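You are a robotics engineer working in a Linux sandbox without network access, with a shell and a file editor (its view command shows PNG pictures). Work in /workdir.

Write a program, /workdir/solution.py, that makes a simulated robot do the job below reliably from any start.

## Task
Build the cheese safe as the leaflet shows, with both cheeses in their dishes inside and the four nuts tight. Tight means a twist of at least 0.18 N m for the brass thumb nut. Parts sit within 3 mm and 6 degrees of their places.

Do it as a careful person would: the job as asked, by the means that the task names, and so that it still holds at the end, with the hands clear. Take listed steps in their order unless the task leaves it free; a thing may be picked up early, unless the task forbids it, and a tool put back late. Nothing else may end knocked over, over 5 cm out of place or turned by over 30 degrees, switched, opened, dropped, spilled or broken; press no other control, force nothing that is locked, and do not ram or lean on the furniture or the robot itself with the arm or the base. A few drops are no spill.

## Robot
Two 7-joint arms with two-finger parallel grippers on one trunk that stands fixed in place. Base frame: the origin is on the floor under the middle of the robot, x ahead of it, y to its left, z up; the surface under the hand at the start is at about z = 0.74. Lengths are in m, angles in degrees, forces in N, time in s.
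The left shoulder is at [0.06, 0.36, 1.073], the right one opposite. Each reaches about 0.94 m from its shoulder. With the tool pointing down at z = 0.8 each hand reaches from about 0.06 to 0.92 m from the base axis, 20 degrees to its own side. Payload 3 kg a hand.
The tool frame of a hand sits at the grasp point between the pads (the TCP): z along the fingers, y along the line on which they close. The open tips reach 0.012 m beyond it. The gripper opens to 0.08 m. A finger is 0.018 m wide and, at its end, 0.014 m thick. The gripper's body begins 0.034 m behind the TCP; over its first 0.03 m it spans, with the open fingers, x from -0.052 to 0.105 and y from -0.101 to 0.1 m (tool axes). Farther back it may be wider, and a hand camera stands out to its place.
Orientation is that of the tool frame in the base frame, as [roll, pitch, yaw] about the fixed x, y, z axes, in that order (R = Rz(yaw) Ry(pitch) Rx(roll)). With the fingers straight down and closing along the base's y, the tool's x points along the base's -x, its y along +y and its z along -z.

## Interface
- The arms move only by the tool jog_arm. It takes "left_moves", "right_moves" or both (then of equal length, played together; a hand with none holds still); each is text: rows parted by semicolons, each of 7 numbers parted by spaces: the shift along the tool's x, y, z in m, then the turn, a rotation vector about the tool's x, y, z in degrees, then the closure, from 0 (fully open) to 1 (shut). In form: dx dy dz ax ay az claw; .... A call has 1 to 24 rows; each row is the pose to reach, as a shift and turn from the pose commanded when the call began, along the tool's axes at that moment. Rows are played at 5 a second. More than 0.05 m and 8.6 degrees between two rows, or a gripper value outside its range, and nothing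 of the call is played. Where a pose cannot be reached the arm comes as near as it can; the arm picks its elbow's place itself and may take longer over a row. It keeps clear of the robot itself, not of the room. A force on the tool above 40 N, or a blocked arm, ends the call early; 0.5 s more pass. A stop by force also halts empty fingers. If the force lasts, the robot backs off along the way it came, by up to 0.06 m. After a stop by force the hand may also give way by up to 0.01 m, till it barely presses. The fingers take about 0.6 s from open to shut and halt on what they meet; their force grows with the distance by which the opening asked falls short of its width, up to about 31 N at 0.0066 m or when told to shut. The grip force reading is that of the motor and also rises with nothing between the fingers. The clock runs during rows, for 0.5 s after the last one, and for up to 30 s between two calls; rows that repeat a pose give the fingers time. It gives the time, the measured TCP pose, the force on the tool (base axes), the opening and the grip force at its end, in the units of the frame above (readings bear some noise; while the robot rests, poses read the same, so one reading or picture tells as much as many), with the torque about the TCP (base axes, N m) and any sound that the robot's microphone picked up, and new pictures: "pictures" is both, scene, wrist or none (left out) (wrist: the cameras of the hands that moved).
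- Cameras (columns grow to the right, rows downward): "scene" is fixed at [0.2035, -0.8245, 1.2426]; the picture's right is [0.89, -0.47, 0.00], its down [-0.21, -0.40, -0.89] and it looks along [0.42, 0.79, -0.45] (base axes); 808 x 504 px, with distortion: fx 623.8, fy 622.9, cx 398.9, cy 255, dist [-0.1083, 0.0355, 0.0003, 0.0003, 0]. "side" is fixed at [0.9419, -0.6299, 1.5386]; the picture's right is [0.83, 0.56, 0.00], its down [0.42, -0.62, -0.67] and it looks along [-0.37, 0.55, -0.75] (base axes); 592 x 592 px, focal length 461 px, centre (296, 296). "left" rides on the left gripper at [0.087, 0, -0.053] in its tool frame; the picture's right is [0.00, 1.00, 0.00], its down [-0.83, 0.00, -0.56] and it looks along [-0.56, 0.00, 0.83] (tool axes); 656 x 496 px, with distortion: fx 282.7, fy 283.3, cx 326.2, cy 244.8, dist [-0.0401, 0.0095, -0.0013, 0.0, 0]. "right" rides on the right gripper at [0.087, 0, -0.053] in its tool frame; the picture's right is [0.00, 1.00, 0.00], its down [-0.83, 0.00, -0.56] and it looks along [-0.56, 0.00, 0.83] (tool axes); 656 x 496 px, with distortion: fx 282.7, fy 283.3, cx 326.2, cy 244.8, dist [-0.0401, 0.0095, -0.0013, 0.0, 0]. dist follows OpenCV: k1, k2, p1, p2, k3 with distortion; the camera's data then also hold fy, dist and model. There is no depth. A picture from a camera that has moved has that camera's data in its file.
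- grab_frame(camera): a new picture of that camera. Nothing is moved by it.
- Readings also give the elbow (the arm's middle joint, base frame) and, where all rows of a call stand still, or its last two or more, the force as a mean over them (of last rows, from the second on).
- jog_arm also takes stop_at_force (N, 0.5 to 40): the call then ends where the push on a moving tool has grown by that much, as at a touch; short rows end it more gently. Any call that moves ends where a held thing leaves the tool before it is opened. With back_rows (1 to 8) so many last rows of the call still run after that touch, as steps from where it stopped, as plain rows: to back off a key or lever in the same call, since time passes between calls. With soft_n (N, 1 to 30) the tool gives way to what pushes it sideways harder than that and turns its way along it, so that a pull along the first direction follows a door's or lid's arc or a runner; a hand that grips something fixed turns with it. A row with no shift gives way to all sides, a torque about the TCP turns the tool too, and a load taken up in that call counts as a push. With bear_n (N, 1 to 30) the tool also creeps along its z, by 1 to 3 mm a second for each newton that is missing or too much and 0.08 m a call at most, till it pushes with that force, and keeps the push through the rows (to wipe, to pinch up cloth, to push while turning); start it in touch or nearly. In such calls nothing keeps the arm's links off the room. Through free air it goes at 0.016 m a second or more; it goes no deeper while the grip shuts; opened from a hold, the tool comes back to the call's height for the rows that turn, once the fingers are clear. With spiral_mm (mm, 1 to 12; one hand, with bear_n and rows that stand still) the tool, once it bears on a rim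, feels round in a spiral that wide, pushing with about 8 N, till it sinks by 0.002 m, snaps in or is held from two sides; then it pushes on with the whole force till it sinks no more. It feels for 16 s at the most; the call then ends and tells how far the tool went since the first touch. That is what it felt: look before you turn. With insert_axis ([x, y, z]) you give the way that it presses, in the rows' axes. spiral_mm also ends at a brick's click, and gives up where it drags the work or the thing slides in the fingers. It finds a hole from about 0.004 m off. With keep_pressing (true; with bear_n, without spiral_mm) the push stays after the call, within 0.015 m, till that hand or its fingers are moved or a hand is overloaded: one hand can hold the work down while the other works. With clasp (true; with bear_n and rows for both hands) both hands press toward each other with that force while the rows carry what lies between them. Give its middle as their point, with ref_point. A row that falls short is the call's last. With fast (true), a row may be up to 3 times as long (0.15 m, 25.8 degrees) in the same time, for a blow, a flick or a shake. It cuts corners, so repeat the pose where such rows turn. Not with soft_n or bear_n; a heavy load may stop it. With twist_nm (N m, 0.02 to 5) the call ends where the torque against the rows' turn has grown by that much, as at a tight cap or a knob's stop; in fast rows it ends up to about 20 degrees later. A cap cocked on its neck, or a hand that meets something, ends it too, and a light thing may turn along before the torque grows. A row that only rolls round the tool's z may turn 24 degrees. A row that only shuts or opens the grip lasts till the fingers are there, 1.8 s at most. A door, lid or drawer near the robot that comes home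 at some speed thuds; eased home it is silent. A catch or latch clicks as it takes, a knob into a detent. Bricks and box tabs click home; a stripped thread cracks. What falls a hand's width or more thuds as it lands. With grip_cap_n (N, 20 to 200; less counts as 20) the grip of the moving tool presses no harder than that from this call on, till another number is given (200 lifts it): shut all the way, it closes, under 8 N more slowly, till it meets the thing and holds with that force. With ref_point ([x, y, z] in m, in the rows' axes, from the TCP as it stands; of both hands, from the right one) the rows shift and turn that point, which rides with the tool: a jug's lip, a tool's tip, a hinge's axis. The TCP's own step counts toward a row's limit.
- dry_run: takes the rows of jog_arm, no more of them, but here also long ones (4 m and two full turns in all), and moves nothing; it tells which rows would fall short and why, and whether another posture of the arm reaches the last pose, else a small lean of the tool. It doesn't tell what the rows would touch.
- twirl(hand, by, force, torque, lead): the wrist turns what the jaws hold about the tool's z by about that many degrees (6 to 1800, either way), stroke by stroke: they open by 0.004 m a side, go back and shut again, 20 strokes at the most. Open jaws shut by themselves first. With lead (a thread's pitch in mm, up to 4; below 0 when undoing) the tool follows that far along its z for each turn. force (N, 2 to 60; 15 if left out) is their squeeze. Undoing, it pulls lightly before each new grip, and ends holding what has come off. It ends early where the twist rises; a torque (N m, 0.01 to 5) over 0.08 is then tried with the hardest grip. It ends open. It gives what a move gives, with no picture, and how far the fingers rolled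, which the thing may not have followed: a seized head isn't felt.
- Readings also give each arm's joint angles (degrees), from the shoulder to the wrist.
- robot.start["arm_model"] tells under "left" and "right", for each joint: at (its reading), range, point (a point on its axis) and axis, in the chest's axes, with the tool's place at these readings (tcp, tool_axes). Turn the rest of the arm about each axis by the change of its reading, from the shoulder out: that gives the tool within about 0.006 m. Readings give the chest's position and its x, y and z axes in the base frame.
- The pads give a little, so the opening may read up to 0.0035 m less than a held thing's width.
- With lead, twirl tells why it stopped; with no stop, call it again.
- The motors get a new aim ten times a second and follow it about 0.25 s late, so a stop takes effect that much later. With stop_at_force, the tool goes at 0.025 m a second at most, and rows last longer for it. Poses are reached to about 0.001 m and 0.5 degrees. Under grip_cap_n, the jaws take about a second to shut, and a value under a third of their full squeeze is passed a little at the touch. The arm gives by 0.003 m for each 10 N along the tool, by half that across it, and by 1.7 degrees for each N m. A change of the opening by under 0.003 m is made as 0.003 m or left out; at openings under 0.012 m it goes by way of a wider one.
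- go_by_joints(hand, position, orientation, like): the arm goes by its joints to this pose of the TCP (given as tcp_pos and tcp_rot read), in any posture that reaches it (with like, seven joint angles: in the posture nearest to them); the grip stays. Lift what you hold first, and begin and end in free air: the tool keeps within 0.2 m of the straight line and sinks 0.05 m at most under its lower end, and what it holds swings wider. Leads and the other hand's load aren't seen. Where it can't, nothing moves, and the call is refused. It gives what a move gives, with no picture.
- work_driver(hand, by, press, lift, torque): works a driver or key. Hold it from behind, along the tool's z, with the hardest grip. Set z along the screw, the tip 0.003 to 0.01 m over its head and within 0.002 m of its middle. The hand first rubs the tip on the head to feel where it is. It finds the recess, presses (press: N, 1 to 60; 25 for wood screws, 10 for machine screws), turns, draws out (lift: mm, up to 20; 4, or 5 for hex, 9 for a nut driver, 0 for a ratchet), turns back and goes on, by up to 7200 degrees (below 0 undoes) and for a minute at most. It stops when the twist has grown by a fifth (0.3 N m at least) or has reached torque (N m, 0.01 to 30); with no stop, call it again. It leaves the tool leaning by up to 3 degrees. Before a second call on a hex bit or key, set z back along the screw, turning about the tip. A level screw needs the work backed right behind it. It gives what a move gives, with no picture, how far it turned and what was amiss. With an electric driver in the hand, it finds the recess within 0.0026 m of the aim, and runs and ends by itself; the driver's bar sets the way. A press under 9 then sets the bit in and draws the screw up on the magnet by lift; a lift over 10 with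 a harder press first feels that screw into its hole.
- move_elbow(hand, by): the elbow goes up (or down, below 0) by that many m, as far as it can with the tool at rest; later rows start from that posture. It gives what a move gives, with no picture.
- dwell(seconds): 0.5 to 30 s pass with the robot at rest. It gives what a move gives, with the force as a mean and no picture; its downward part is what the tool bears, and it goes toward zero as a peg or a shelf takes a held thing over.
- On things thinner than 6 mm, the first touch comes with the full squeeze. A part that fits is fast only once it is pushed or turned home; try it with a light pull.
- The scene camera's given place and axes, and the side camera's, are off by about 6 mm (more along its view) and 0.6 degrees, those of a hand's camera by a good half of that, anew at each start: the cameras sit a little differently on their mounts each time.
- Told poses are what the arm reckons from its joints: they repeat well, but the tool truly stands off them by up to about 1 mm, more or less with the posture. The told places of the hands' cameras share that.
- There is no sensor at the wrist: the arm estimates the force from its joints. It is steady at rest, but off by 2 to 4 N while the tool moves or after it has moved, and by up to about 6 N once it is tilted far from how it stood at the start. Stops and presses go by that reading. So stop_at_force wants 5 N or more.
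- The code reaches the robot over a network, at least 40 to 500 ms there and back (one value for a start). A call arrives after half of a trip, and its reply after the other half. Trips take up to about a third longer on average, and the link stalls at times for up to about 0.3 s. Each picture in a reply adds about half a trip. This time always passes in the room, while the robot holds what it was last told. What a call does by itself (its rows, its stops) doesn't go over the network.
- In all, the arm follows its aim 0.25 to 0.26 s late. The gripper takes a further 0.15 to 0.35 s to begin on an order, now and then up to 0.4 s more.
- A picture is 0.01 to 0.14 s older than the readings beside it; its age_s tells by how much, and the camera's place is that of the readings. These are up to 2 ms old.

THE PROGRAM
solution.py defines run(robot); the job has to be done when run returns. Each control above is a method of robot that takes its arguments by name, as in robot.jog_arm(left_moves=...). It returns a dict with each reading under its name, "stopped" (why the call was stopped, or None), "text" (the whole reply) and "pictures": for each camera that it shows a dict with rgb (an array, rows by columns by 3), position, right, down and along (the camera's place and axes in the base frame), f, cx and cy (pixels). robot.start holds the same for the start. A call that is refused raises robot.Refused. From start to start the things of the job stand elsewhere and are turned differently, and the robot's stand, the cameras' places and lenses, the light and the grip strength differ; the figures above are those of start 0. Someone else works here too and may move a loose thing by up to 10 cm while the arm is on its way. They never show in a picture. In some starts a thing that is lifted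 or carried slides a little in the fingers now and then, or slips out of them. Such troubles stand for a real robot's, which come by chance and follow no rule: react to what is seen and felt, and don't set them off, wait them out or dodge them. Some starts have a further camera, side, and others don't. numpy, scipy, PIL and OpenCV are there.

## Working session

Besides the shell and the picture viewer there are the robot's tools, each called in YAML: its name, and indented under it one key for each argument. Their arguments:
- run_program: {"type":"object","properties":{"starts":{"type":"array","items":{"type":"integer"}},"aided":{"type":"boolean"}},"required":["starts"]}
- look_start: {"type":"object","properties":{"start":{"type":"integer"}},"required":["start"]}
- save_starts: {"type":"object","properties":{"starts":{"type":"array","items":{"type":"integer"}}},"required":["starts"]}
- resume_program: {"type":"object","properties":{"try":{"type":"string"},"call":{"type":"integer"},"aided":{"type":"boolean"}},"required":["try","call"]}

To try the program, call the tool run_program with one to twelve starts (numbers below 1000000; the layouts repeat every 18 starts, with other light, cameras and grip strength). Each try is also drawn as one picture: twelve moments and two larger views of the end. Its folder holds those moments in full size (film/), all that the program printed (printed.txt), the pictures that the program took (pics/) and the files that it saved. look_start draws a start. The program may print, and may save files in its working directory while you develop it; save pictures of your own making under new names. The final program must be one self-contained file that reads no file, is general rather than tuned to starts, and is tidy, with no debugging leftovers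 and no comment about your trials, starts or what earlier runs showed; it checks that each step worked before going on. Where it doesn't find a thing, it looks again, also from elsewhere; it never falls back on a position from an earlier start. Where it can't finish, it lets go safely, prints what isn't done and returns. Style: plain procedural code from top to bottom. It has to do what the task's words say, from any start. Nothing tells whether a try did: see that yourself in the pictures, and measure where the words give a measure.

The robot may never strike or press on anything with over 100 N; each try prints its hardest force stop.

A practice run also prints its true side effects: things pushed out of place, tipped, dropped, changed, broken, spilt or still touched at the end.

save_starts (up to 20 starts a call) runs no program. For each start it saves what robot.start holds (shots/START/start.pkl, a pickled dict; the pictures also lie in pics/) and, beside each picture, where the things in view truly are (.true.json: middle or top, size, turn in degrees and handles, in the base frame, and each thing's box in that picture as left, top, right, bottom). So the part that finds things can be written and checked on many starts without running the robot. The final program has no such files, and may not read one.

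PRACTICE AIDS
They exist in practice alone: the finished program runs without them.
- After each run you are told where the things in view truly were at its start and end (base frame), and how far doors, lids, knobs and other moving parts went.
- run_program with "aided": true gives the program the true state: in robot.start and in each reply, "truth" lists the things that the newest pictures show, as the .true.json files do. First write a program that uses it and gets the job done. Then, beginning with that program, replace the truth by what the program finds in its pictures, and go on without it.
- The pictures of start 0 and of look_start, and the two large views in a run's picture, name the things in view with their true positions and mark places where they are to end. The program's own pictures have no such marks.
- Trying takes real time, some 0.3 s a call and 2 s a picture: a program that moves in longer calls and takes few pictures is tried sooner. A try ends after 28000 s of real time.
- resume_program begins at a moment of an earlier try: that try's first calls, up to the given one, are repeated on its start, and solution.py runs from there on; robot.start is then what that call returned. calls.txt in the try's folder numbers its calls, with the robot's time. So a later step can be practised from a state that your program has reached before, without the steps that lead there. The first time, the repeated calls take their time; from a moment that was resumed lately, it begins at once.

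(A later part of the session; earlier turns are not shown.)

run_program:
  starts: [824,825,826,827,828,829,830,831,832,833,834,835]

```text
start 824: the program ran to its end; ended at 1508 s after 398 calls; force stops 0; side effects: none; picture: runs/048_start824/film.png
truly, at the start (base frame, m): cheese safe base middle [0.682, -0.042, 0.813], turned -6.0 degrees; corner post middle [0.433, 0.31, 0.802], turned -78.0 degrees; corner post middle [0.445, 0.254, 0.802], turned -78.0 degrees; corner post middle [0.457, 0.197, 0.802], turned 12.0 degrees; corner post middle [0.47, 0.14, 0.802], turned 102.0 degrees; gauze panel middle [0.603, 0.304, 0.798], turned -101.0 degrees; gauze panel middle [0.65, 0.295, 0.798], turned -101.0 degrees; gauze panel middle [0.697, 0.286, 0.798], turned -101.0 degrees; back board middle [0.744, 0.276, 0.798], turned -101.0 degrees; small cured cheese middle [0.302, -0.236, 0.759], turned 129.0 degrees; small cured cheese middle [0.403, -0.1, 0.759], turned -15.0 degrees; cheese safe roof middle [0.683, -0.272, 0.758], turned -89.0 degrees; brass thumb nut middle [0.526, -0.533, 0.748], turned -129.0 degrees; brass thumb nut middle [0.445, -0.252, 0.748], turned 9.0 degrees; brass thumb nut middle [0.821, 0.252, 0.748], turned -120.0 degrees; brass thumb nut middle [0.518, -0.005, 0.748], turned 12.0 degrees
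truly, at the end (base frame, m): cheese safe base middle [0.579, -0.022, 0.813], turned -6.0 degrees; corner post middle [0.653, -0.113, 0.812], turned 83.0 degrees; corner post middle [0.506, 0.067, 0.812], turned -95.0 degrees; corner post middle [0.489, -0.096, 0.812], turned -6.0 degrees; corner post middle [0.67, 0.051, 0.812], turned 174.0 degrees; gauze panel middle [0.571, -0.104, 0.814], turned -6.0 degrees; gauze panel middle [0.661, -0.031, 0.814], turned -96.0 degrees; gauze panel middle [0.498, -0.014, 0.814], turned -96.0 degrees; back board middle [0.589, 0.059, 0.814], turned -6.0 degrees; small cured cheese middle [0.611, -0.027, 0.783], turned -117.0 degrees; small cured cheese middle [0.548, -0.019, 0.783], turned 8.0 degrees; cheese safe roof middle [0.579, -0.023, 0.88], turned 174.0 degrees; brass thumb nut middle [0.489, -0.095, 0.88], turned -106.0 degrees; brass thumb nut middle [0.669, 0.051, 0.88], turned 4.0 degrees; brass thumb nut middle [0.506, 0.068, 0.88], turned 118.0 degrees; brass thumb nut middle [0.652, -0.113, 0.88], turned 4.0 degrees
The cheese safe is built.

start 825: the program ran to its end; ended at 1442 s after 380 calls; force stops 0; side effects: none; picture: runs/048_start825/film.png
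truly, at the start (base frame, m): cheese safe base middle [0.495, -0.011, 0.813], turned -104.0 degrees; corner post middle [0.569, 0.338, 0.802], turned -115.0 degrees; corner post middle [0.544, 0.285, 0.802], turned -115.0 degrees; corner post middle [0.52, 0.233, 0.802], turned -25.0 degrees; corner post middle [0.496, 0.18, 0.802], turned 65.0 degrees; gauze panel middle [0.692, 0.254, 0.798], turned -114.0 degrees; gauze panel middle [0.735, 0.234, 0.798], turned -114.0 degrees; gauze panel middle [0.779, 0.215, 0.798], turned -114.0 degrees; back board middle [0.823, 0.195, 0.798], turned -114.0 degrees; small cured cheese middle [0.699, 0.003, 0.759], turned 141.0 degrees; small cured cheese middle [0.433, -0.258, 0.759], turned -30.0 degrees; cheese safe roof middle [0.744, -0.303, 0.758], turned -88.0 degrees; brass thumb nut middle [0.617, -0.504, 0.748], turned -130.0 degrees; brass thumb nut middle [0.824, -0.443, 0.748], turned 29.0 degrees; brass thumb nut middle [0.861, 0.053, 0.748], turned 176.0 degrees; brass thumb nut middle [0.7, -0.071, 0.748], turned -165.0 degrees
truly, at the end (base frame, m): cheese safe base middle [0.456, -0.05, 0.813], turned -104.0 degrees; corner post middle [0.515, -0.15, 0.812], turned 77.0 degrees; corner post middle [0.396, 0.05, 0.812], turned -104.0 degrees; corner post middle [0.356, -0.11, 0.812], turned -17.0 degrees; corner post middle [0.555, 0.01, 0.812], turned 166.0 degrees; gauze panel middle [0.436, -0.13, 0.814], turned -14.0 degrees; gauze panel middle [0.535, -0.07, 0.814], turned -104.0 degrees; gauze panel middle [0.476, 0.029, 0.814], turned -14.0 degrees; back board middle [0.377, -0.03, 0.814], turned -104.0 degrees; small cured cheese middle [0.465, -0.019, 0.783], turned -143.0 degrees; small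 cured cheese middle [0.448, -0.082, 0.783], turned 1.0 degrees; cheese safe roof middle [0.455, -0.05, 0.88], turned -104.0 degrees; brass thumb nut middle [0.515, -0.149, 0.88], turned -114.0 degrees; brass thumb nut middle [0.555, 0.01, 0.88], turned 17.0 degrees; brass thumb nut middle [0.396, 0.05, 0.88], turned -143.0 degrees; brass thumb nut middle [0.356, -0.109, 0.88], turned 153.0 degrees
The cheese safe is built.

start 826: the program ran to its end; ended at 1532 s after 372 calls; force stops 0; side effects: none; picture: runs/048_start826/film.png
truly, at the start (base frame, m): cheese safe base middle [0.44, -0.086, 0.813], turned 4.0 degrees; corner post middle [0.481, 0.314, 0.802], turned -122.0 degrees; corner post middle [0.451, 0.265, 0.802], turned -122.0 degrees; corner post middle [0.42, 0.215, 0.802], turned -32.0 degrees; corner post middle [0.389, 0.166, 0.802], turned 58.0 degrees; gauze panel middle [0.629, 0.103, 0.798], turned -61.0 degrees; gauze panel middle [0.671, 0.126, 0.798], turned -61.0 degrees; gauze panel middle [0.714, 0.149, 0.798], turned -61.0 degrees; back board middle [0.756, 0.172, 0.798], turned -61.0 degrees; small cured cheese middle [0.441, -0.513, 0.759], turned -139.0 degrees; small cured cheese middle [0.487, -0.404, 0.759], turned -53.0 degrees; cheese safe roof middle [0.714, -0.316, 0.758], turned -88.0 degrees; brass thumb nut middle [0.535, -0.25, 0.748], turned -60.0 degrees; brass thumb nut middle [0.621, -0.483, 0.748], turned 91.0 degrees; brass thumb nut middle [0.583, -0.097, 0.748], turned -93.0 degrees; brass thumb nut middle [0.805, -0.047, 0.748], turned 102.0 degrees
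truly, at the end (base frame, m): cheese safe base middle [0.438, -0.086, 0.813], turned 4.0 degrees; corner post middle [0.362, -0.174, 0.812], turned 3.0 degrees; corner post middle [0.514, 0.001, 0.812], turned -176.0 degrees; corner post middle [0.35, -0.01, 0.812], turned -86.0 degrees; corner post middle [0.526, -0.162, 0.812], turned 93.0 degrees; gauze panel middle [0.445, -0.168, 0.814], turned -176.0 degrees; gauze panel middle [0.357, -0.092, 0.814], turned -86.0 degrees; gauze panel middle [0.52, -0.08, 0.814], turned -86.0 degrees; back board middle [0.432, -0.005, 0.814], turned -176.0 degrees; small cured cheese middle [0.47, -0.085, 0.783], turned -90.0 degrees; small cured cheese middle [0.405, -0.088, 0.783], turned -94.0 degrees; cheese safe roof middle [0.437, -0.086, 0.88], turned -176.0 degrees; brass thumb nut middle [0.525, -0.162, 0.88], turned -118.0 degrees; brass thumb nut middle [0.362, -0.173, 0.88], turned 134.0 degrees; brass thumb nut middle [0.514, 0.001, 0.88], turned -49.0 degrees; brass thumb nut middle [0.351, -0.009, 0.88], turned 141.0 degrees
The cheese safe is built.

start 827: the program ran to its end; ended at 1515 s after 418 calls; force stops 0; side effects: none; picture: runs/048_start827/film.png
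truly, at the start (base frame, m): cheese safe base middle [0.665, -0.078, 0.813], turned -88.0 degrees; corner post middle [0.567, 0.288, 0.802], turned -95.0 degrees; corner post middle [0.562, 0.23, 0.802], turned -95.0 degrees; corner post middle [0.557, 0.172, 0.802], turned -5.0 degrees; corner post middle [0.551, 0.114, 0.802], turned 85.0 degrees; gauze panel middle [0.699, 0.247, 0.798], turned -113.0 degrees; gauze panel middle [0.743, 0.229, 0.798], turned -113.0 degrees; gauze panel middle [0.787, 0.21, 0.798], turned -113.0 degrees; back board middle [0.832, 0.192, 0.798], turned -113.0 degrees; small cured cheese middle [0.495, -0.155, 0.759], turned 133.0 degrees; small cured cheese middle [0.665, -0.532, 0.759], turned -129.0 degrees; cheese safe roof middle [0.719, -0.331, 0.758], turned -96.0 degrees; brass thumb nut middle [0.444, -0.4, 0.748], turned 66.0 degrees; brass thumb nut middle [0.536, -0.609, 0.748], turned -48.0 degrees; brass thumb nut middle [0.468, -0.245, 0.748], turned -9.0 degrees; brass thumb nut middle [0.812, 0.049, 0.748], turned -37.0 degrees
truly, at the end (base frame, m): cheese safe base middle [0.566, -0.039, 0.813], turned -88.0 degrees; corner post middle [0.651, -0.119, 0.812], turned 92.0 degrees; corner post middle [0.487, -0.125, 0.812], turned 2.0 degrees; corner post middle [0.481, 0.04, 0.812], turned -88.0 degrees; corner post middle [0.645, 0.045, 0.812], turned -178.0 degrees; gauze panel middle [0.57, -0.121, 0.814], turned -178.0 degrees; gauze panel middle [0.564, 0.042, 0.814], turned 2.0 degrees; gauze panel middle [0.485, -0.043, 0.814], turned -88.0 degrees; back board middle [0.648, -0.036, 0.814], turned -88.0 degrees; small cured cheese middle [0.567, -0.073, 0.783], turned 176.0 degrees; small cured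 cheese middle [0.566, -0.008, 0.783], turned -68.0 degrees; cheese safe roof middle [0.566, -0.041, 0.88], turned -88.0 degrees; brass thumb nut middle [0.651, -0.118, 0.88], turned 83.0 degrees; brass thumb nut middle [0.645, 0.045, 0.88], turned -10.0 degrees; brass thumb nut middle [0.487, -0.124, 0.88], turned -5.0 degrees; brass thumb nut middle [0.481, 0.04, 0.88], turned -118.0 degrees
The cheese safe is built.

start 828: the program ran to its end; ended at 1408 s after 388 calls; force stops 0; side effects: none; picture: runs/048_start828/film.png
truly, at the start (base frame, m): cheese safe base middle [0.648, 0.02, 0.813], turned -86.0 degrees; corner post middle [0.528, 0.373, 0.802], turned -98.0 degrees; corner post middle [0.52, 0.316, 0.802], turned -98.0 degrees; corner post middle [0.512, 0.258, 0.802], turned -8.0 degrees; corner post middle [0.503, 0.201, 0.802], turned 82.0 degrees; gauze panel middle [0.747, 0.24, 0.798], turned -79.0 degrees; gauze panel middle [0.794, 0.249, 0.798], turned -79.0 degrees; gauze panel middle [0.841, 0.258, 0.798], turned -79.0 degrees; back board middle [0.888, 0.267, 0.798], turned -79.0 degrees; small cured cheese middle [0.576, -0.201, 0.759], turned 151.0 degrees; small cured cheese middle [0.618, -0.286, 0.759], turned 86.0 degrees; cheese safe roof middle [0.795, -0.26, 0.758], turned -90.0 degrees; brass thumb nut middle [0.454, -0.313, 0.748], turned 54.0 degrees; brass thumb nut middle [0.645, -0.432, 0.748], turned -113.0 degrees; brass thumb nut middle [0.846, -0.058, 0.748], turned 8.0 degrees; brass thumb nut middle [0.848, 0.02, 0.748], turned 100.0 degrees
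truly, at the end (base frame, m): cheese safe base middle [0.509, 0.0, 0.813], turned -87.0 degrees; corner post middle [0.595, -0.078, 0.812], turned 94.0 degrees; corner post middle [0.423, 0.078, 0.812], turned -87.0 degrees; corner post middle [0.431, -0.086, 0.812], turned 2.0 degrees; corner post middle [0.587, 0.086, 0.812], turned -177.0 degrees; gauze panel middle [0.514, -0.082, 0.814], turned -177.0 degrees; gauze panel middle [0.505, 0.081, 0.814], turned 3.0 degrees; gauze panel middle [0.428, -0.005, 0.814], turned -87.0 degrees; back board middle [0.591, 0.003, 0.814], turned -87.0 degrees; small cured cheese middle [0.507, 0.033, 0.783], turned -177.0 degrees; small cured cheese middle [0.51, -0.033, 0.783], turned 13.0 degrees; cheese safe roof middle [0.509, -0.001, 0.88], turned -87.0 degrees; brass thumb nut middle [0.594, -0.078, 0.88], turned 69.0 degrees; brass thumb nut middle [0.431, -0.086, 0.88], turned -95.0 degrees; brass thumb nut middle [0.587, 0.086, 0.88], turned 37.0 degrees; brass thumb nut middle [0.423, 0.078, 0.88], turned 24.0 degrees
The cheese safe is built.

start 829: the program ran to its end; ended at 1388 s after 402 calls; force stops 0; side effects: none; picture: runs/048_start829/film.png
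truly, at the start (base frame, m): cheese safe base middle [0.688, 0.061, 0.813], turned 9.0 degrees; corner post middle [0.779, -0.302, 0.802], turned 94.0 degrees; corner post middle [0.775, -0.244, 0.802], turned 94.0 degrees; corner post middle [0.772, -0.186, 0.802], turned -176.0 degrees; corner post middle [0.768, -0.128, 0.802], turned -86.0 degrees; gauze panel middle [0.612, -0.215, 0.798], turned 85.0 degrees; gauze panel middle [0.564, -0.211, 0.798], turned 85.0 degrees; gauze panel middle [0.516, -0.207, 0.798], turned 85.0 degrees; back board middle [0.469, -0.203, 0.798], turned 85.0 degrees; small cured cheese middle [0.846, 0.24, 0.759], turned 5.0 degrees; small cured cheese middle [0.752, 0.396, 0.759], turned -49.0 degrees; cheese safe roof middle [0.576, 0.326, 0.758], turned -88.0 degrees; brass thumb nut middle [0.746, 0.243, 0.748], turned -163.0 degrees; brass thumb nut middle [0.694, 0.488, 0.748], turned -6.0 degrees; brass thumb nut middle [0.511, 0.089, 0.748], turned -43.0 degrees; brass thumb nut middle [0.388, -0.206, 0.748], turned -127.0 degrees
truly, at the end (base frame, m): cheese safe base middle [0.586, 0.022, 0.813], turned 10.0 degrees; corner post middle [0.681, -0.045, 0.812], turned 102.0 degrees; corner post middle [0.52, -0.072, 0.812], turned 10.0 degrees; corner post middle [0.653, 0.117, 0.812], turned -170.0 degrees; corner post middle [0.492, 0.089, 0.812], turned -80.0 degrees; gauze panel middle [0.506, 0.009, 0.814], turned 100.0 degrees; gauze panel middle [0.667, 0.036, 0.814], turned 100.0 degrees; gauze panel middle [0.573, 0.103, 0.814], turned 9.0 degrees; back board middle [0.6, -0.058, 0.814], turned 10.0 degrees; small cured cheese middle [0.555, 0.016, 0.783], turned -103.0 degrees; small cured cheese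 middle [0.619, 0.028, 0.783], turned -69.0 degrees; cheese safe roof middle [0.586, 0.022, 0.88], turned 10.0 degrees; brass thumb nut middle [0.52, -0.073, 0.88], turned 144.0 degrees; brass thumb nut middle [0.491, 0.089, 0.88], turned -89.0 degrees; brass thumb nut middle [0.653, 0.117, 0.88], turned -42.0 degrees; brass thumb nut middle [0.681, -0.045, 0.88], turned -27.0 degrees
The cheese safe is built.

start 830: the program ran to its end; ended at 1596 s after 387 calls; force stops 0; side effects: none; picture: runs/048_start830/film.png
truly, at the start (base frame, m): cheese safe base middle [0.615, 0.044, 0.813], turned 102.0 degrees; corner post middle [0.369, 0.293, 0.802], turned -64.0 degrees; corner post middle [0.394, 0.241, 0.802], turned -64.0 degrees; corner post middle [0.42, 0.189, 0.802], turned 26.0 degrees; corner post middle [0.445, 0.137, 0.802], turned 116.0 degrees; gauze panel middle [0.596, 0.336, 0.798], turned -92.0 degrees; gauze panel middle [0.644, 0.335, 0.798], turned -92.0 degrees; gauze panel middle [0.692, 0.334, 0.798], turned -92.0 degrees; back board middle [0.74, 0.332, 0.798], turned -92.0 degrees; small cured cheese middle [0.417, -0.386, 0.759], turned -117.0 degrees; small cured cheese middle [0.475, -0.266, 0.759], turned 64.0 degrees; cheese safe roof middle [0.675, -0.363, 0.758], turned -21.0 degrees; brass thumb nut middle [0.497, -0.174, 0.748], turned 18.0 degrees; brass thumb nut middle [0.659, -0.198, 0.748], turned 68.0 degrees; brass thumb nut middle [0.731, -0.154, 0.748], turned 32.0 degrees; brass thumb nut middle [0.669, -0.141, 0.748], turned 165.0 degrees
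truly, at the end (base frame, m): cheese safe base middle [0.592, 0.003, 0.813], turned 103.0 degrees; corner post middle [0.69, -0.059, 0.812], turned 103.0 degrees; corner post middle [0.53, -0.095, 0.812], turned 13.0 degrees; corner post middle [0.493, 0.065, 0.812], turned -78.0 degrees; corner post middle [0.654, 0.101, 0.812], turned -167.0 degrees; gauze panel middle [0.609, -0.077, 0.814], turned -167.0 degrees; gauze panel middle [0.575, 0.082, 0.814], turned 13.0 degrees; gauze panel middle [0.512, -0.016, 0.814], turned -77.0 degrees; back board middle [0.672, 0.02, 0.814], turned -78.0 degrees; small cured cheese middle [0.6, -0.03, 0.783], turned -14.0 degrees; small cured cheese middle [0.584, 0.035, 0.783], turned 95.0 degrees; cheese safe roof middle [0.593, 0.002, 0.88], turned 103.0 degrees; brass thumb nut middle [0.69, -0.058, 0.88], turned -3.0 degrees; brass thumb nut middle [0.53, -0.095, 0.88], turned 61.0 degrees; brass thumb nut middle [0.654, 0.102, 0.88], turned 2.0 degrees; brass thumb nut middle [0.494, 0.065, 0.88], turned 118.0 degrees
The cheese safe is built.

start 831: the program ran to its end; ended at 1527 s after 402 calls; force stops 0; side effects: none; picture: runs/048_start831/film.png
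truly, at the start (base frame, m): cheese safe base middle [0.688, -0.065, 0.813], turned -168.0 degrees; corner post middle [0.564, 0.272, 0.802], turned -95.0 degrees; corner post middle [0.559, 0.215, 0.802], turned -95.0 degrees; corner post middle [0.554, 0.157, 0.802], turned -5.0 degrees; corner post middle [0.549, 0.099, 0.802], turned 85.0 degrees; gauze panel middle [0.703, 0.226, 0.798], turned -94.0 degrees; gauze panel middle [0.751, 0.222, 0.798], turned -94.0 degrees; gauze panel middle [0.799, 0.219, 0.798], turned -94.0 degrees; back board middle [0.846, 0.215, 0.798], turned -94.0 degrees; small cured cheese middle [0.496, -0.018, 0.759], turned 61.0 degrees; small cured cheese middle [0.512, -0.327, 0.759], turned 125.0 degrees; cheese safe roof middle [0.756, -0.432, 0.758], turned -94.0 degrees; brass thumb nut middle [0.591, -0.245, 0.748], turned -172.0 degrees; brass thumb nut middle [0.704, -0.225, 0.748], turned 160.0 degrees; brass thumb nut middle [0.805, -0.24, 0.748], turned -141.0 degrees; brass thumb nut middle [0.858, 0.016, 0.748], turned -91.0 degrees
truly, at the end (base frame, m): cheese safe base middle [0.448, -0.085, 0.813], turned -170.0 degrees; corner post middle [0.543, -0.151, 0.812], turned 101.0 degrees; corner post middle [0.382, -0.182, 0.812], turned 11.0 degrees; corner post middle [0.352, -0.02, 0.812], turned -80.0 degrees; corner post middle [0.514, 0.01, 0.812], turned -168.0 degrees; gauze panel middle [0.463, -0.167, 0.814], turned -169.0 degrees; gauze panel middle [0.367, -0.101, 0.814], turned -79.0 degrees; gauze panel middle [0.528, -0.07, 0.814], turned -80.0 degrees; back board middle [0.433, -0.005, 0.814], turned -169.0 degrees; small cured cheese middle [0.416, -0.091, 0.783], turned -3.0 degrees; small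 cured cheese middle [0.48, -0.079, 0.783], turned 166.0 degrees; cheese safe roof middle [0.447, -0.086, 0.88], turned -169.0 degrees; brass thumb nut middle [0.382, -0.181, 0.88], turned 171.0 degrees; brass thumb nut middle [0.543, -0.151, 0.88], turned 168.0 degrees; brass thumb nut middle [0.352, -0.02, 0.88], turned -133.0 degrees; brass thumb nut middle [0.513, 0.01, 0.88], turned -43.0 degrees
The cheese safe is built.

start 832: the program ran to its end; ended at 1540 s after 421 calls; force stops 0; side effects: none; picture: runs/048_start832/film.png
truly, at the start (base frame, m): cheese safe base middle [0.743, 0.067, 0.813], turned -4.0 degrees; corner post middle [0.537, 0.359, 0.802], turned -76.0 degrees; corner post middle [0.551, 0.303, 0.802], turned -76.0 degrees; corner post middle [0.565, 0.246, 0.802], turned 14.0 degrees; corner post middle [0.579, 0.19, 0.802], turned 104.0 degrees; gauze panel middle [0.686, 0.313, 0.798], turned -92.0 degrees; gauze panel middle [0.734, 0.311, 0.798], turned -92.0 degrees; gauze panel middle [0.782, 0.31, 0.798], turned -92.0 degrees; back board middle [0.83, 0.308, 0.798], turned -92.0 degrees; small cured cheese middle [0.624, -0.17, 0.759], turned -178.0 degrees; small cured cheese middle [0.524, -0.373, 0.759], turned 129.0 degrees; cheese safe roof middle [0.894, -0.409, 0.758], turned 91.0 degrees; brass thumb nut middle [0.466, -0.103, 0.748], turned -179.0 degrees; brass thumb nut middle [0.706, -0.158, 0.748], turned 22.0 degrees; brass thumb nut middle [0.816, -0.222, 0.748], turned 15.0 degrees; brass thumb nut middle [0.581, 0.039, 0.748], turned -139.0 degrees
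truly, at the end (base frame, m): cheese safe base middle [0.572, 0.03, 0.813], turned -2.0 degrees; corner post middle [0.65, -0.056, 0.812], turned 87.0 degrees; corner post middle [0.492, 0.116, 0.812], turned -92.0 degrees; corner post middle [0.487, -0.049, 0.812], turned -3.0 degrees; corner post middle [0.656, 0.109, 0.812], turned 178.0 degrees; gauze panel middle [0.569, -0.052, 0.814], turned -2.0 degrees; gauze panel middle [0.653, 0.027, 0.814], turned -92.0 degrees; gauze panel middle [0.49, 0.033, 0.814], turned -92.0 degrees; back board middle [0.574, 0.112, 0.814], turned -2.0 degrees; small cured cheese middle [0.604, 0.029, 0.783], turned -165.0 degrees; small cured cheese middle [0.538, 0.032, 0.783], turned 82.0 degrees; cheese safe roof middle [0.572, 0.03, 0.88], turned 178.0 degrees; brass thumb nut middle [0.657, 0.109, 0.88], turned 165.0 degrees; brass thumb nut middle [0.65, -0.055, 0.88], turned 2.0 degrees; brass thumb nut middle [0.493, 0.115, 0.88], turned 12.0 degrees; brass thumb nut middle [0.487, -0.049, 0.88], turned -127.0 degrees
The cheese safe is built.

start 833: the program ran to its end; ended at 860 s after 262 calls; force stops 0; side effects: none; picture: runs/048_start833/film.png
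truly, at the start (base frame, m): cheese safe base middle [0.693, 0.042, 0.813], turned -13.0 degrees; corner post middle [0.411, 0.375, 0.802], turned -87.0 degrees; corner post middle [0.413, 0.317, 0.802], turned -87.0 degrees; corner post middle [0.416, 0.259, 0.802], turned 3.0 degrees; corner post middle [0.419, 0.201, 0.802], turned 93.0 degrees; gauze panel middle [0.651, 0.31, 0.798], turned -101.0 degrees; gauze panel middle [0.698, 0.301, 0.798], turned -101.0 degrees; gauze panel middle [0.745, 0.291, 0.798], turned -101.0 degrees; back board middle [0.792, 0.282, 0.798], turned -101.0 degrees; small cured cheese middle [0.397, -0.084, 0.759], turned -46.0 degrees; small cured cheese middle [0.61, -0.171, 0.759], turned 95.0 degrees; cheese safe roof middle [0.719, -0.373, 0.758], turned 145.0 degrees; brass thumb nut middle [0.522, -0.099, 0.748], turned 34.0 degrees; brass thumb nut middle [0.341, -0.369, 0.748], turned -80.0 degrees; brass thumb nut middle [0.731, -0.113, 0.748], turned -61.0 degrees; brass thumb nut middle [0.53, 0.187, 0.748], turned -129.0 degrees
truly, at the end (base frame, m): cheese safe base middle [0.555, 0.063, 0.813], turned -13.0 degrees; corner post middle [0.488, 0.203, 0.79], turned 146.0 degrees; corner post middle [0.494, 0.161, 0.812], turned -103.0 degrees; corner post middle [0.456, 0.002, 0.812], turned -13.0 degrees; corner post middle [0.654, 0.124, 0.812], turned 169.0 degrees; gauze panel middle [0.651, 0.31, 0.798], turned -101.0 degrees; gauze panel middle [0.698, 0.301, 0.798], turned -101.0 degrees; gauze panel middle [0.745, 0.291, 0.798], turned -101.0 degrees; back board middle [0.792, 0.282, 0.798], turned -101.0 degrees; small cured cheese middle [0.587, 0.056, 0.783], turned -44.0 degrees; small cured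 cheese middle [0.524, 0.069, 0.783], turned -159.0 degrees; cheese safe roof middle [0.719, -0.373, 0.758], turned 145.0 degrees; brass thumb nut middle [0.522, -0.099, 0.748], turned 34.0 degrees; brass thumb nut middle [0.341, -0.369, 0.748], turned -80.0 degrees; brass thumb nut middle [0.731, -0.113, 0.748], turned -61.0 degrees; brass thumb nut middle [0.32, 0.09, 0.748], turned -54.0 degrees
Not done: corner posts, back board, gauze panels, roof, thumb nuts, tightening 4 of the nuts

start 834: the program ran to its end; ended at 1565 s after 420 calls; force stops 0; side effects: none; picture: runs/048_start834/film.png
truly, at the start (base frame, m): cheese safe base middle [0.724, 0.225, 0.813], turned -89.0 degrees; corner post middle [0.619, 0.592, 0.802], turned -95.0 degrees; corner post middle [0.614, 0.534, 0.802], turned -95.0 degrees; corner post middle [0.609, 0.477, 0.802], turned -5.0 degrees; corner post middle [0.604, 0.419, 0.802], turned 85.0 degrees; gauze panel middle [0.709, 0.492, 0.798], turned -101.0 degrees; gauze panel middle [0.756, 0.483, 0.798], turned -101.0 degrees; gauze panel middle [0.803, 0.473, 0.798], turned -101.0 degrees; back board middle [0.85, 0.464, 0.798], turned -101.0 degrees; small cured cheese middle [0.492, -0.275, 0.759], turned 16.0 degrees; small cured cheese middle [0.576, 0.067, 0.759], turned -141.0 degrees; cheese safe roof middle [0.76, -0.203, 0.758], turned -85.0 degrees; brass thumb nut middle [0.655, -0.39, 0.748], turned -24.0 degrees; brass thumb nut middle [0.615, -0.217, 0.748], turned -55.0 degrees; brass thumb nut middle [0.78, 0.088, 0.748], turned 140.0 degrees; brass thumb nut middle [0.752, 0.036, 0.748], turned -96.0 degrees
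truly, at the end (base frame, m): cheese safe base middle [0.506, 0.107, 0.813], turned -89.0 degrees; corner post middle [0.586, 0.191, 0.812], turned -179.0 degrees; corner post middle [0.423, 0.187, 0.812], turned -89.0 degrees; corner post middle [0.426, 0.023, 0.812], turned 1.0 degrees; corner post middle [0.59, 0.027, 0.812], turned 92.0 degrees; gauze panel middle [0.509, 0.025, 0.814], turned 1.0 degrees; gauze panel middle [0.505, 0.189, 0.814], turned 1.0 degrees; gauze panel middle [0.588, 0.109, 0.814], turned -89.0 degrees; back board middle [0.425, 0.105, 0.814], turned -89.0 degrees; small cured cheese middle [0.507, 0.077, 0.783], turned -61.0 degrees; small cured cheese middle [0.506, 0.141, 0.783], turned -136.0 degrees; cheese safe roof middle [0.506, 0.107, 0.88], turned -89.0 degrees; brass thumb nut middle [0.426, 0.024, 0.88], turned -7.0 degrees; brass thumb nut middle [0.423, 0.188, 0.88], turned -55.0 degrees; brass thumb nut middle [0.59, 0.027, 0.88], turned 124.0 degrees; brass thumb nut middle [0.587, 0.191, 0.88], turned -134.0 degrees
The cheese safe is built.

start 835: the program ran to its end; ended at 1415 s after 383 calls; force stops 0; side effects: none; picture: runs/048_start835/film.png
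truly, at the start (base frame, m): cheese safe base middle [0.564, 0.104, 0.813], turned 172.0 degrees; corner post middle [0.432, 0.473, 0.802], turned -75.0 degrees; corner post middle [0.446, 0.417, 0.802], turned -75.0 degrees; corner post middle [0.461, 0.361, 0.802], turned 15.0 degrees; corner post middle [0.476, 0.305, 0.802], turned 105.0 degrees; gauze panel middle [0.597, 0.356, 0.798], turned -88.0 degrees; gauze panel middle [0.645, 0.357, 0.798], turned -88.0 degrees; gauze panel middle [0.693, 0.359, 0.798], turned -88.0 degrees; back board middle [0.741, 0.361, 0.798], turned -88.0 degrees; small cured cheese middle [0.624, -0.383, 0.759], turned -29.0 degrees; small cured cheese middle [0.37, -0.183, 0.759], turned -86.0 degrees; cheese safe roof middle [0.67, -0.197, 0.758], turned -81.0 degrees; brass thumb nut middle [0.451, -0.365, 0.748], turned -176.0 degrees; brass thumb nut middle [0.407, -0.264, 0.748], turned -87.0 degrees; brass thumb nut middle [0.475, -0.072, 0.748], turned 129.0 degrees; brass thumb nut middle [0.864, 0.29, 0.748], turned -99.0 degrees
truly, at the end (base frame, m): cheese safe base middle [0.504, 0.103, 0.813], turned 172.0 degrees; corner post middle [0.597, 0.173, 0.812], turned 172.0 degrees; corner post middle [0.435, 0.195, 0.812], turned -98.0 degrees; corner post middle [0.411, 0.034, 0.812], turned -8.0 degrees; corner post middle [0.574, 0.011, 0.812], turned 82.0 degrees; gauze panel middle [0.493, 0.023, 0.814], turned -8.0 degrees; gauze panel middle [0.585, 0.092, 0.814], turned -98.0 degrees; gauze panel middle [0.424, 0.115, 0.814], turned -98.0 degrees; back board middle [0.516, 0.184, 0.814], turned -8.0 degrees; small cured cheese middle [0.537, 0.097, 0.783], turned -7.0 degrees; small cured cheese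 middle [0.472, 0.107, 0.783], turned 18.0 degrees; cheese safe roof middle [0.505, 0.103, 0.88], turned -8.0 degrees; brass thumb nut middle [0.574, 0.011, 0.88], turned -154.0 degrees; brass thumb nut middle [0.412, 0.033, 0.88], turned -50.0 degrees; brass thumb nut middle [0.597, 0.173, 0.88], turned 105.0 degrees; brass thumb nut middle [0.434, 0.196, 0.88], turned 177.0 degrees
The cheese safe is built.
```

```bash
cd /workdir && cp solution.py final_048.txt && for s in $(seq 824 835); do echo "== $s: $(grep -ci 'left the tool' runs/048_start$s/calls.txt) slips; thud $(grep -ci thud runs/048_start$s/calls.txt)"; done; cat runs/048_start833/printed.txt; ls runs/048_start833; tail -n 150 runs/048_start833/calls.txt | cut -c1-170
```

```text
== 824: 0 slips; thud 0
== 825: 0 slips; thud 0
== 826: 0 slips; thud 0
== 827: 0 slips; thud 0
== 828: 0 slips; thud 0
== 829: 0 slips; thud 0
== 830: 0 slips; thud 0
== 831: 0 slips; thud 0
== 832: 0 slips; thud 0
== 833: 0 slips; thud 0
== 834: 0 slips; thud 0
== 835: 0 slips; thud 0
Not done: corner posts, back board, gauze panels, roof, thumb nuts, tightening 4 of the nuts
calls.txt
film
film.png
pics
printed.txt
solution.py
113 283.4 s grab_frame
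114 285.8 s jog_arm
115 287.8 s jog_arm
116 289.6 s jog_arm
117 291.2 s jog_arm
118 292.6 s jog_arm
119 296.2 s jog_arm
120 296.5 s grab_frame
121 298.6 s jog_arm
122 303.4 s jog_arm
123 307.0 s jog_arm
124 308.6 s jog_arm
125 309.7 s jog_arm
126 311.9 s jog_arm
127 312.2 s grab_frame
128 316.3 s jog_arm
129 316.6 s grab_frame
130 319.2 s jog_arm
131 319.5 s grab_frame
132 321.9 s jog_arm
133 323.7 s jog_arm
134 325.5 s jog_arm
135 326.9 s jog_arm
136 328.3 s jog_arm
137 330.9 s jog_arm
138 331.2 s grab_frame
139 333.4 s jog_arm
140 338.2 s jog_arm
141 341.6 s jog_arm
142 343.1 s jog_arm
143 344.4 s jog_arm
144 346.5 s jog_arm
145 346.8 s grab_frame
146 350.4 s jog_arm
147 350.7 s grab_frame
148 353.3 s jog_arm
149 353.6 s grab_frame
150 356.0 s jog_arm
151 357.8 s jog_arm
152 359.6 s jog_arm
153 361.0 s jog_arm
154 362.4 s jog_arm
155 365.2 s jog_arm
156 365.4 s grab_frame
157 367.6 s jog_arm
158 372.4 s jog_arm
159 376.2 s jog_arm
160 377.8 s jog_arm
161 379.2 s jog_arm
162 381.1 s jog_arm
163 381.4 s grab_frame
164 385.3 s jog_arm
165 385.5 s grab_frame
166 390.2 s jog_arm
167 390.4 s grab_frame
168 392.9 s jog_arm
169 394.7 s jog_arm
170 396.4 s jog_arm
171 397.8 s jog_arm
172 399.2 s jog_arm
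173 402.7 s jog_arm
174 404.1 s jog_arm
175 405.9 s jog_arm
176 407.2 s jog_arm
177 410.2 s jog_arm
178 410.5 s grab_frame
179 415.1 s jog_arm
180 415.4 s grab_frame
181 420.3 s jog_arm
182 423.5 s jog_arm
183 423.8 s grab_frame
184 456.4 s jog_arm
185 458.0 s jog_arm
186 458.2 s grab_frame
187 458.7 s grab_frame
188 461.6 s jog_arm
189 461.9 s grab_frame
190 462.4 s grab_frame
191 494.9 s jog_arm
192 495.2 s grab_frame
193 495.6 s grab_frame
194 498.3 s jog_arm
195 498.6 s grab_frame
196 499.1 s grab_frame
197 504.0 s jog_arm
198 504.4 s grab_frame
199 504.9 s grab_frame
200 537.6 s jog_arm
201 541.8 s jog_arm
202 542.1 s grab_frame
203 546.6 s jog_arm
204 546.9 s grab_frame
205 551.9 s jog_arm
206 555.1 s jog_arm
207 555.3 s grab_frame
208 586.5 s jog_arm
209 588.1 s jog_arm
210 588.4 s grab_frame
211 588.8 s grab_frame
212 591.7 s jog_arm
213 592.0 s grab_frame
214 592.4 s grab_frame
215 625.0 s jog_arm
216 625.2 s grab_frame
217 625.7 s grab_frame
218 628.5 s jog_arm
219 628.7 s grab_frame
220 629.2 s grab_frame
221 634.1 s jog_arm
222 634.4 s grab_frame
223 634.8 s grab_frame
224 667.5 s jog_arm
225 671.4 s jog_arm
226 671.6 s grab_frame
227 676.2 s jog_arm
228 676.5 s grab_frame
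229 677.8 s jog_arm
230 679.9 s go_by_joints
231 684.7 s jog_arm
232 687.9 s jog_arm
233 688.2 s grab_frame
234 723.1 s jog_arm
235 724.7 s jog_arm
236 725.7 s jog_arm
237 728.2 s go_by_joints
238 731.4 s jog_arm
239 731.7 s grab_frame
240 736.2 s jog_arm
241 736.5 s grab_frame
242 741.5 s jog_arm
243 744.6 s jog_arm
244 744.9 s grab_frame
245 775.9 s jog_arm
246 777.5 s jog_arm
247 777.8 s grab_frame
248 778.2 s grab_frame
249 781.1 s jog_arm
250 781.4 s grab_frame
251 781.8 s grab_frame
252 814.5 s jog_arm
253 814.8 s grab_frame
254 815.2 s grab_frame
255 817.9 s jog_arm
256 818.2 s grab_frame
257 818.6 s grab_frame
258 823.6 s jog_arm
259 823.9 s grab_frame
260 824.3 s grab_frame
261 857.0 s jog_arm
262 859.6 s jog_arm
```

View /workdir/runs/048_start833/film.png

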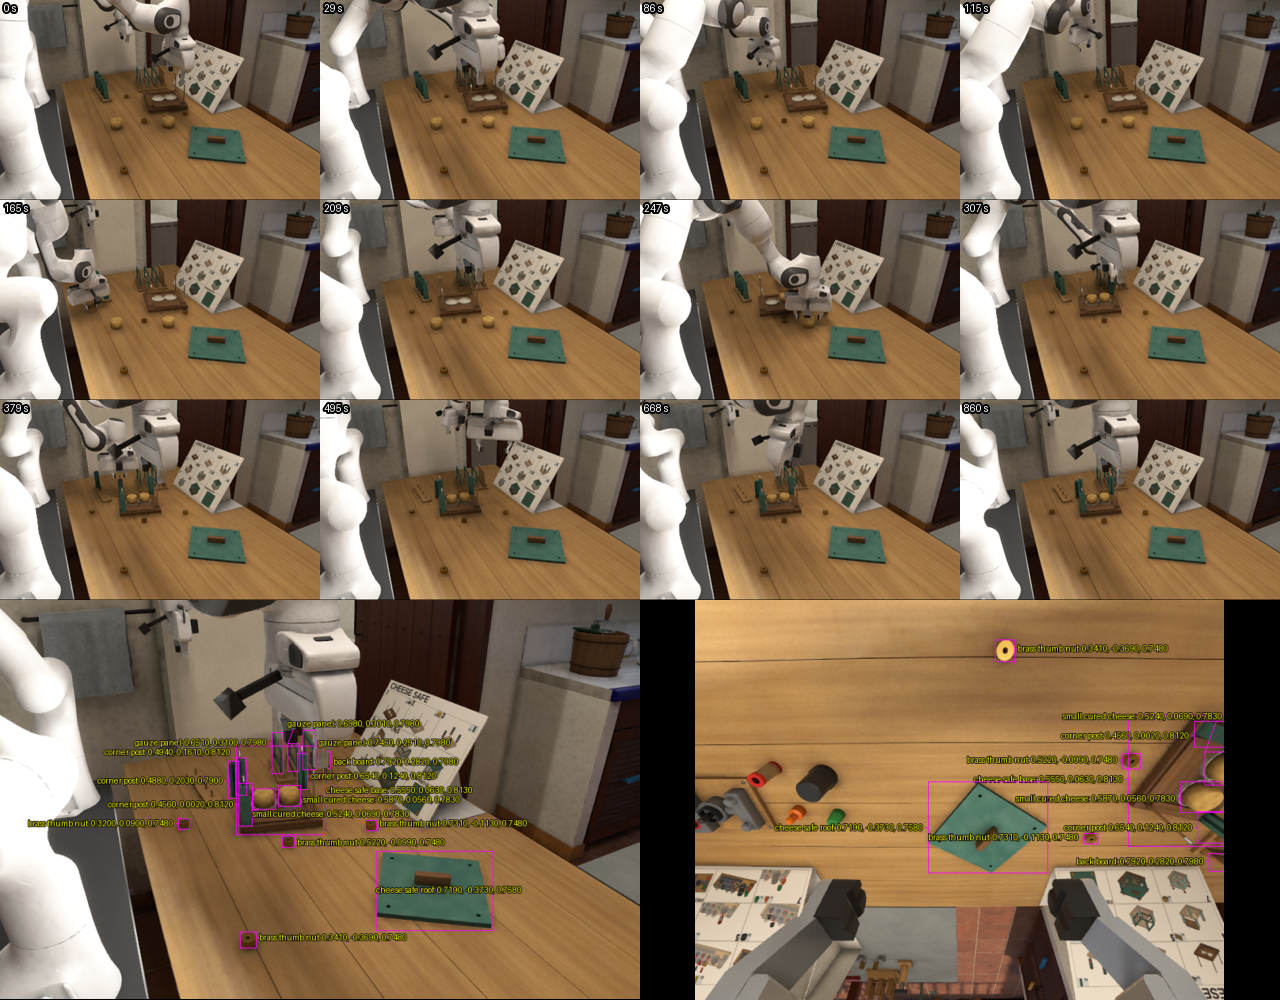

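```bash
cd /workdir && ls runs/048_start833/pics | grep png | tr '\n' ' '; echo; ls src; grep -n "^def " solution.py | sed -n 1,200p
```

```text
000_left.png 000_right.png 000_scene.png 000_side.png 003_left.png 004_right.png 007_left.png 008_right.png 012_left.png 015_left.png 017_left.png 020_left.png 026_right.png 028_right.png 031_right.png 033_right.png 037_right.png 050_right.png 052_right.png 056_right.png 063_right.png 072_right.png 085_left.png 094_left.png 099_left.png 107_left.png 114_left.png 117_right.png 127_right.png 133_right.png 138_left.png 146_left.png 154_left.png 156_left.png 158_left.png 166_left.png 174_left.png 176_left.png 178_left.png 186_left.png 194_left.png 196_left.png 198_left.png 210_left.png 212_left.png 216_left.png 220_left.png 221_right.png 223_left.png 224_right.png 227_left.png 228_right.png 230_left.png 231_right.png 233_left.png 234_right.png 238_left.png 240_left.png 243_left.png 247_left.png 248_right.png 250_left.png 251_right.png 254_left.png 255_right.png 257_left.png 258_right.png 260_left.png 261_right.png 265_right.png 267_right.png 272_right.png 279_left.png 281_left.png 284_left.png 288_left.png 289_right.png 291_left.png 292_right.png 294_left.png 295_right.png 298_left.png 299_right.png 301_left.png 302_right.png 
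a_head.py
b_motion.py
c_vision.py
d_shapes.py
e_search.py
f0_survey.py
fa_lost.py
g_plan.py
h_handle.py
z_run.py
60:def pose_of(position, yaw=0.0):
67:def nudge(step):
75:def turned(x=0.0, y=0.0, z=0.0):
80:def inverse(pose):
84:def apply(pose, points):
88:def apply_each(poses, points):
92:def shifted(pose, shift):
96:def yaw_of(pose):
100:def heading(pose):
105:def lean_of(pose):
110:def tilt_of(pose):
115:def distance(a, b):
119:def gap(a, b):
124:def wrap(angle, period=360.0):
128:def unit(vectors):
132:def dot(a, b):
136:def tool_pose(position, yaw, tilt=0.0, lean=0.0):
144:def box(pose, low, high):
149:def box_distance(solid, points):
154:def floor_distance(solids, points):
163:def first_hit(eye, points, solids, margin):
177:def hidden(eye, points, solids, margin):
183:def tool(hand):
189:def width(hand):
193:def force(hand):
197:def nearest_hand(pose):
201:def bearing(hand, position):
207:def wrist_turn(hand, pose):
212:def line_to(hand, start, goal, stride, turn):
228:def rows_text(hand, start, poses):
237:def play(paths, **options):
251:def move(hand, *goals, stride=0.045, settle=0, **options):
259:def move_both(goals, settle=0):
264:def set_fingers(hand, opening, **options):
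269:def raised(pose, height):
273:def off_the_walls(pose):
279:def rest_pose(hand):
283:def forearm_at(hand, pose):
298:def spare_reach(hand, pose):
302:def within_reach(hand, pose, spare=0.01):
311:def hand_balls(opening):
322:def arm_balls(hand, poses, openings):
334:def clearances(hand, poses, openings, solids):
340:def unwind(hand):
347:def straighten(hand):
364:def go_over(hand, goal, load=None):
378:def rest(hand):
383:def travel(hand, goal, load=None):
396:def camera_pose(picture):
402:def view_of(name, picture):
418:def look(name):
422:def eye_of(view):
426:def project(view, eye, points):
441:def sample(view, pixels, method=cv2.INTER_LINEAR):
446:def colours_at(view, points):
452:def greenness(colours):
458:def paleness(colours):
463:def woodness(colours):
470:def edge(start, end, out, change, count):
476:def ring(centre, radius, change, count):
482:def facing(outline, eye):
486:def flanks(eye, centre, radius, low, high, change, count):
498:def drum(eye, radius, low, high, count):
505:def block(eye, low, high, change, spacing, inner=ANY):
521:def placed(pose, outline):
526:def moved(shape, pose):
531:def seen_outline(view, eye, shape, pose, solids):
543:def edge_strength(steps, changes):
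547:def scan(views, shape, poses, shifts, solids=(), spread=1.3):
562:def match_edges(view, eye, shape, pose, reach, solids):
581:def fit(views, shape, pose, doubt, reaches=(8, 4, 2, 1.5), solids=(), calibrate=False):
626:def fingers_outline(eye):
636:def base_outline(eye):
651:def tips_outline(eye):
661:def post_outline(eye):
668:def panel_outline(eye, change=GREEN):
674:def board_outline(eye):
678:def roof_outline(eye):
687:def cheese_outline(eye):
700:def nut_outline(eye):
718:def middle_of(kind):
722:def flip_of(kind):
727:def size_of(kind):
732:def body(kind, pose):
765:def grid_over(area):
770:def plan_view(view, grid, height, solids=()):
781:def blend(views, grid, height, measure, solids=()):
790:def stencil(size, angle=0.0):
797:def correlate(picture, weights):
801:def stand_out(picture, inside, around):
805:def edge_directions(colours):
813:def roundness(colours, radius):
822:def nut_likeness(colours):
828:def cheese_likeness(colours):
835:def pattern(kind, angle):
856:def likeness(kind, views, grid, solids):
875:def search(kind, views, count, area=WORKSPACE, solids=()):
891:def scan_near(views, shape, pose, span, step, solids):
898:def scan_wide(views, shape, pose, solids):
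905:def standing(kind, views, pose, solids=(), span=0.008):
914:def handle_along_x(views, roof):
922:def grooves_along_xy(views, post):
937:def right_way_up(view, post):
946:def board_beside(views, panels):
953:def find_table(views, solids=()):
963:def look_up(values, points):
970:def margin_at(points):
981:def new_part(kind, pose):
985:def parts(kind=None, done=None):
989:def bodies(group):
993:def obstacles(but=None):
998:def look_around(index):
1008:def balance_colours(views):
1018:def find_base(views):
1023:def look_at_base(hand):
1035:def calibrate(hand, views):
1046:def find_parts(views):
1078:def survey(start):
1102:def wire(kind, count=6):
1116:def kinship(kind, colours):
1125:def clues(view, kind, solids, blur):
1141:def relief(solids):
1147:def heights_over(ground, kind, poses):
1153:def footing(ground, kind, poses):
1160:def evidence(maps, kind, poses):
1181:def guesses(kind, last, ground, count, dice):
1196:def best_distinct(poses, scores, count):
1203:def hunt(kind, views, last, solids):
1226:def patches(kind, views, solids):
1235:def top_up(kind, pose, last):
1240:def levelled(kind, pose):
1248:def jolted(kind, pose, dice):
1254:def squared(kind, pose):
1263:def closest(views, pose, solids):
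1273:def best_fit(part, views, poses):
1306:def empty_homes(part):
1313:def locate(part, views, guess):
1326:def look_over(hand, centre):
1336:def find_again(part):
1375:def grips(kind):
1400:def tip_on(pose, normal):
1405:def pinches():
1416:def pose_costs(hand, poses, openings, solids, lift):
1436:def grips_at(hand, kind, ways, poses, solids):
1445:def cheapest(options):
1450:def upright_grips(kind):
1454:def plan_for(part, targets, ways):
1476:def seats(kind):
1491:def free_seats(kind):
1498:def footprint(half):
1504:def swept(shift):
1510:def in_the_way(shift):
1520:def ways_to_take(part):
1531:def trouble_beside(base, ways):
1538:def among(part, group):
1542:def best_shift(stuck):
1567:def spots_for(part, keep_clear=()):
1579:def free_spots(part, keep_clear=()):
1590:def laid(kind, spot, turn):
1596:def raising_costs(part, poses):
1607:def resting_poses(part, slant, keep_clear=()):
1621:def presses(part):
1630:def plan_to_drag(part):
1653:def safe_outline(eye):
1659:def move_safe(motion):
1665:def cores(group):
1670:def find_safe(view, solids=()):
1690:def over_safe(hand, goal, height, aim=(-0.38, 0, 0.92), short=0.0):
1698:def inspect(hand, pose):
1719:def lower(hand, goal, contacts=(), way=UP):
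1732:def press_on(hand, goal):
1738:def holding(hand, across):
1742:def still_holding(plan):
1747:def let_go(hand, opening):
1752:def viewpoint(part, plan):
1761:def grasp(part, plan):
1779:def take(part, plan):
1806:def load_of(kind, held):
1811:def in_hand(view, kind, held):
1821:def bring_down(hand, goal, contacts, feel):
1837:def set_down(part, plan, target):
1856:def corner_first(seat, held, entry):
1865:def insert(kind, hand, seat, held, feel):
1876:def watch_pose(kind, hand, above, held):
1884:def put(part, plan, seat):
1908:def to_seat(part, plan):
1920:def seat_of(kind, pose):
1929:def sits(part):
1946:def plan_to_ease(part, keep_clear=()):
1961:def drag(part):
1974:def fit_part(part):
1997:def set_aside(part, keep_clear=()):
2009:def slide_base(place):
2034:def arrange():
2055:def screw_down(hand, twist, turn):
2065:def tighten(nut, twist):
2104:def begin(robot):
2114:def build():
2125:def withdraw(hand):
2133:def run(robot):
```

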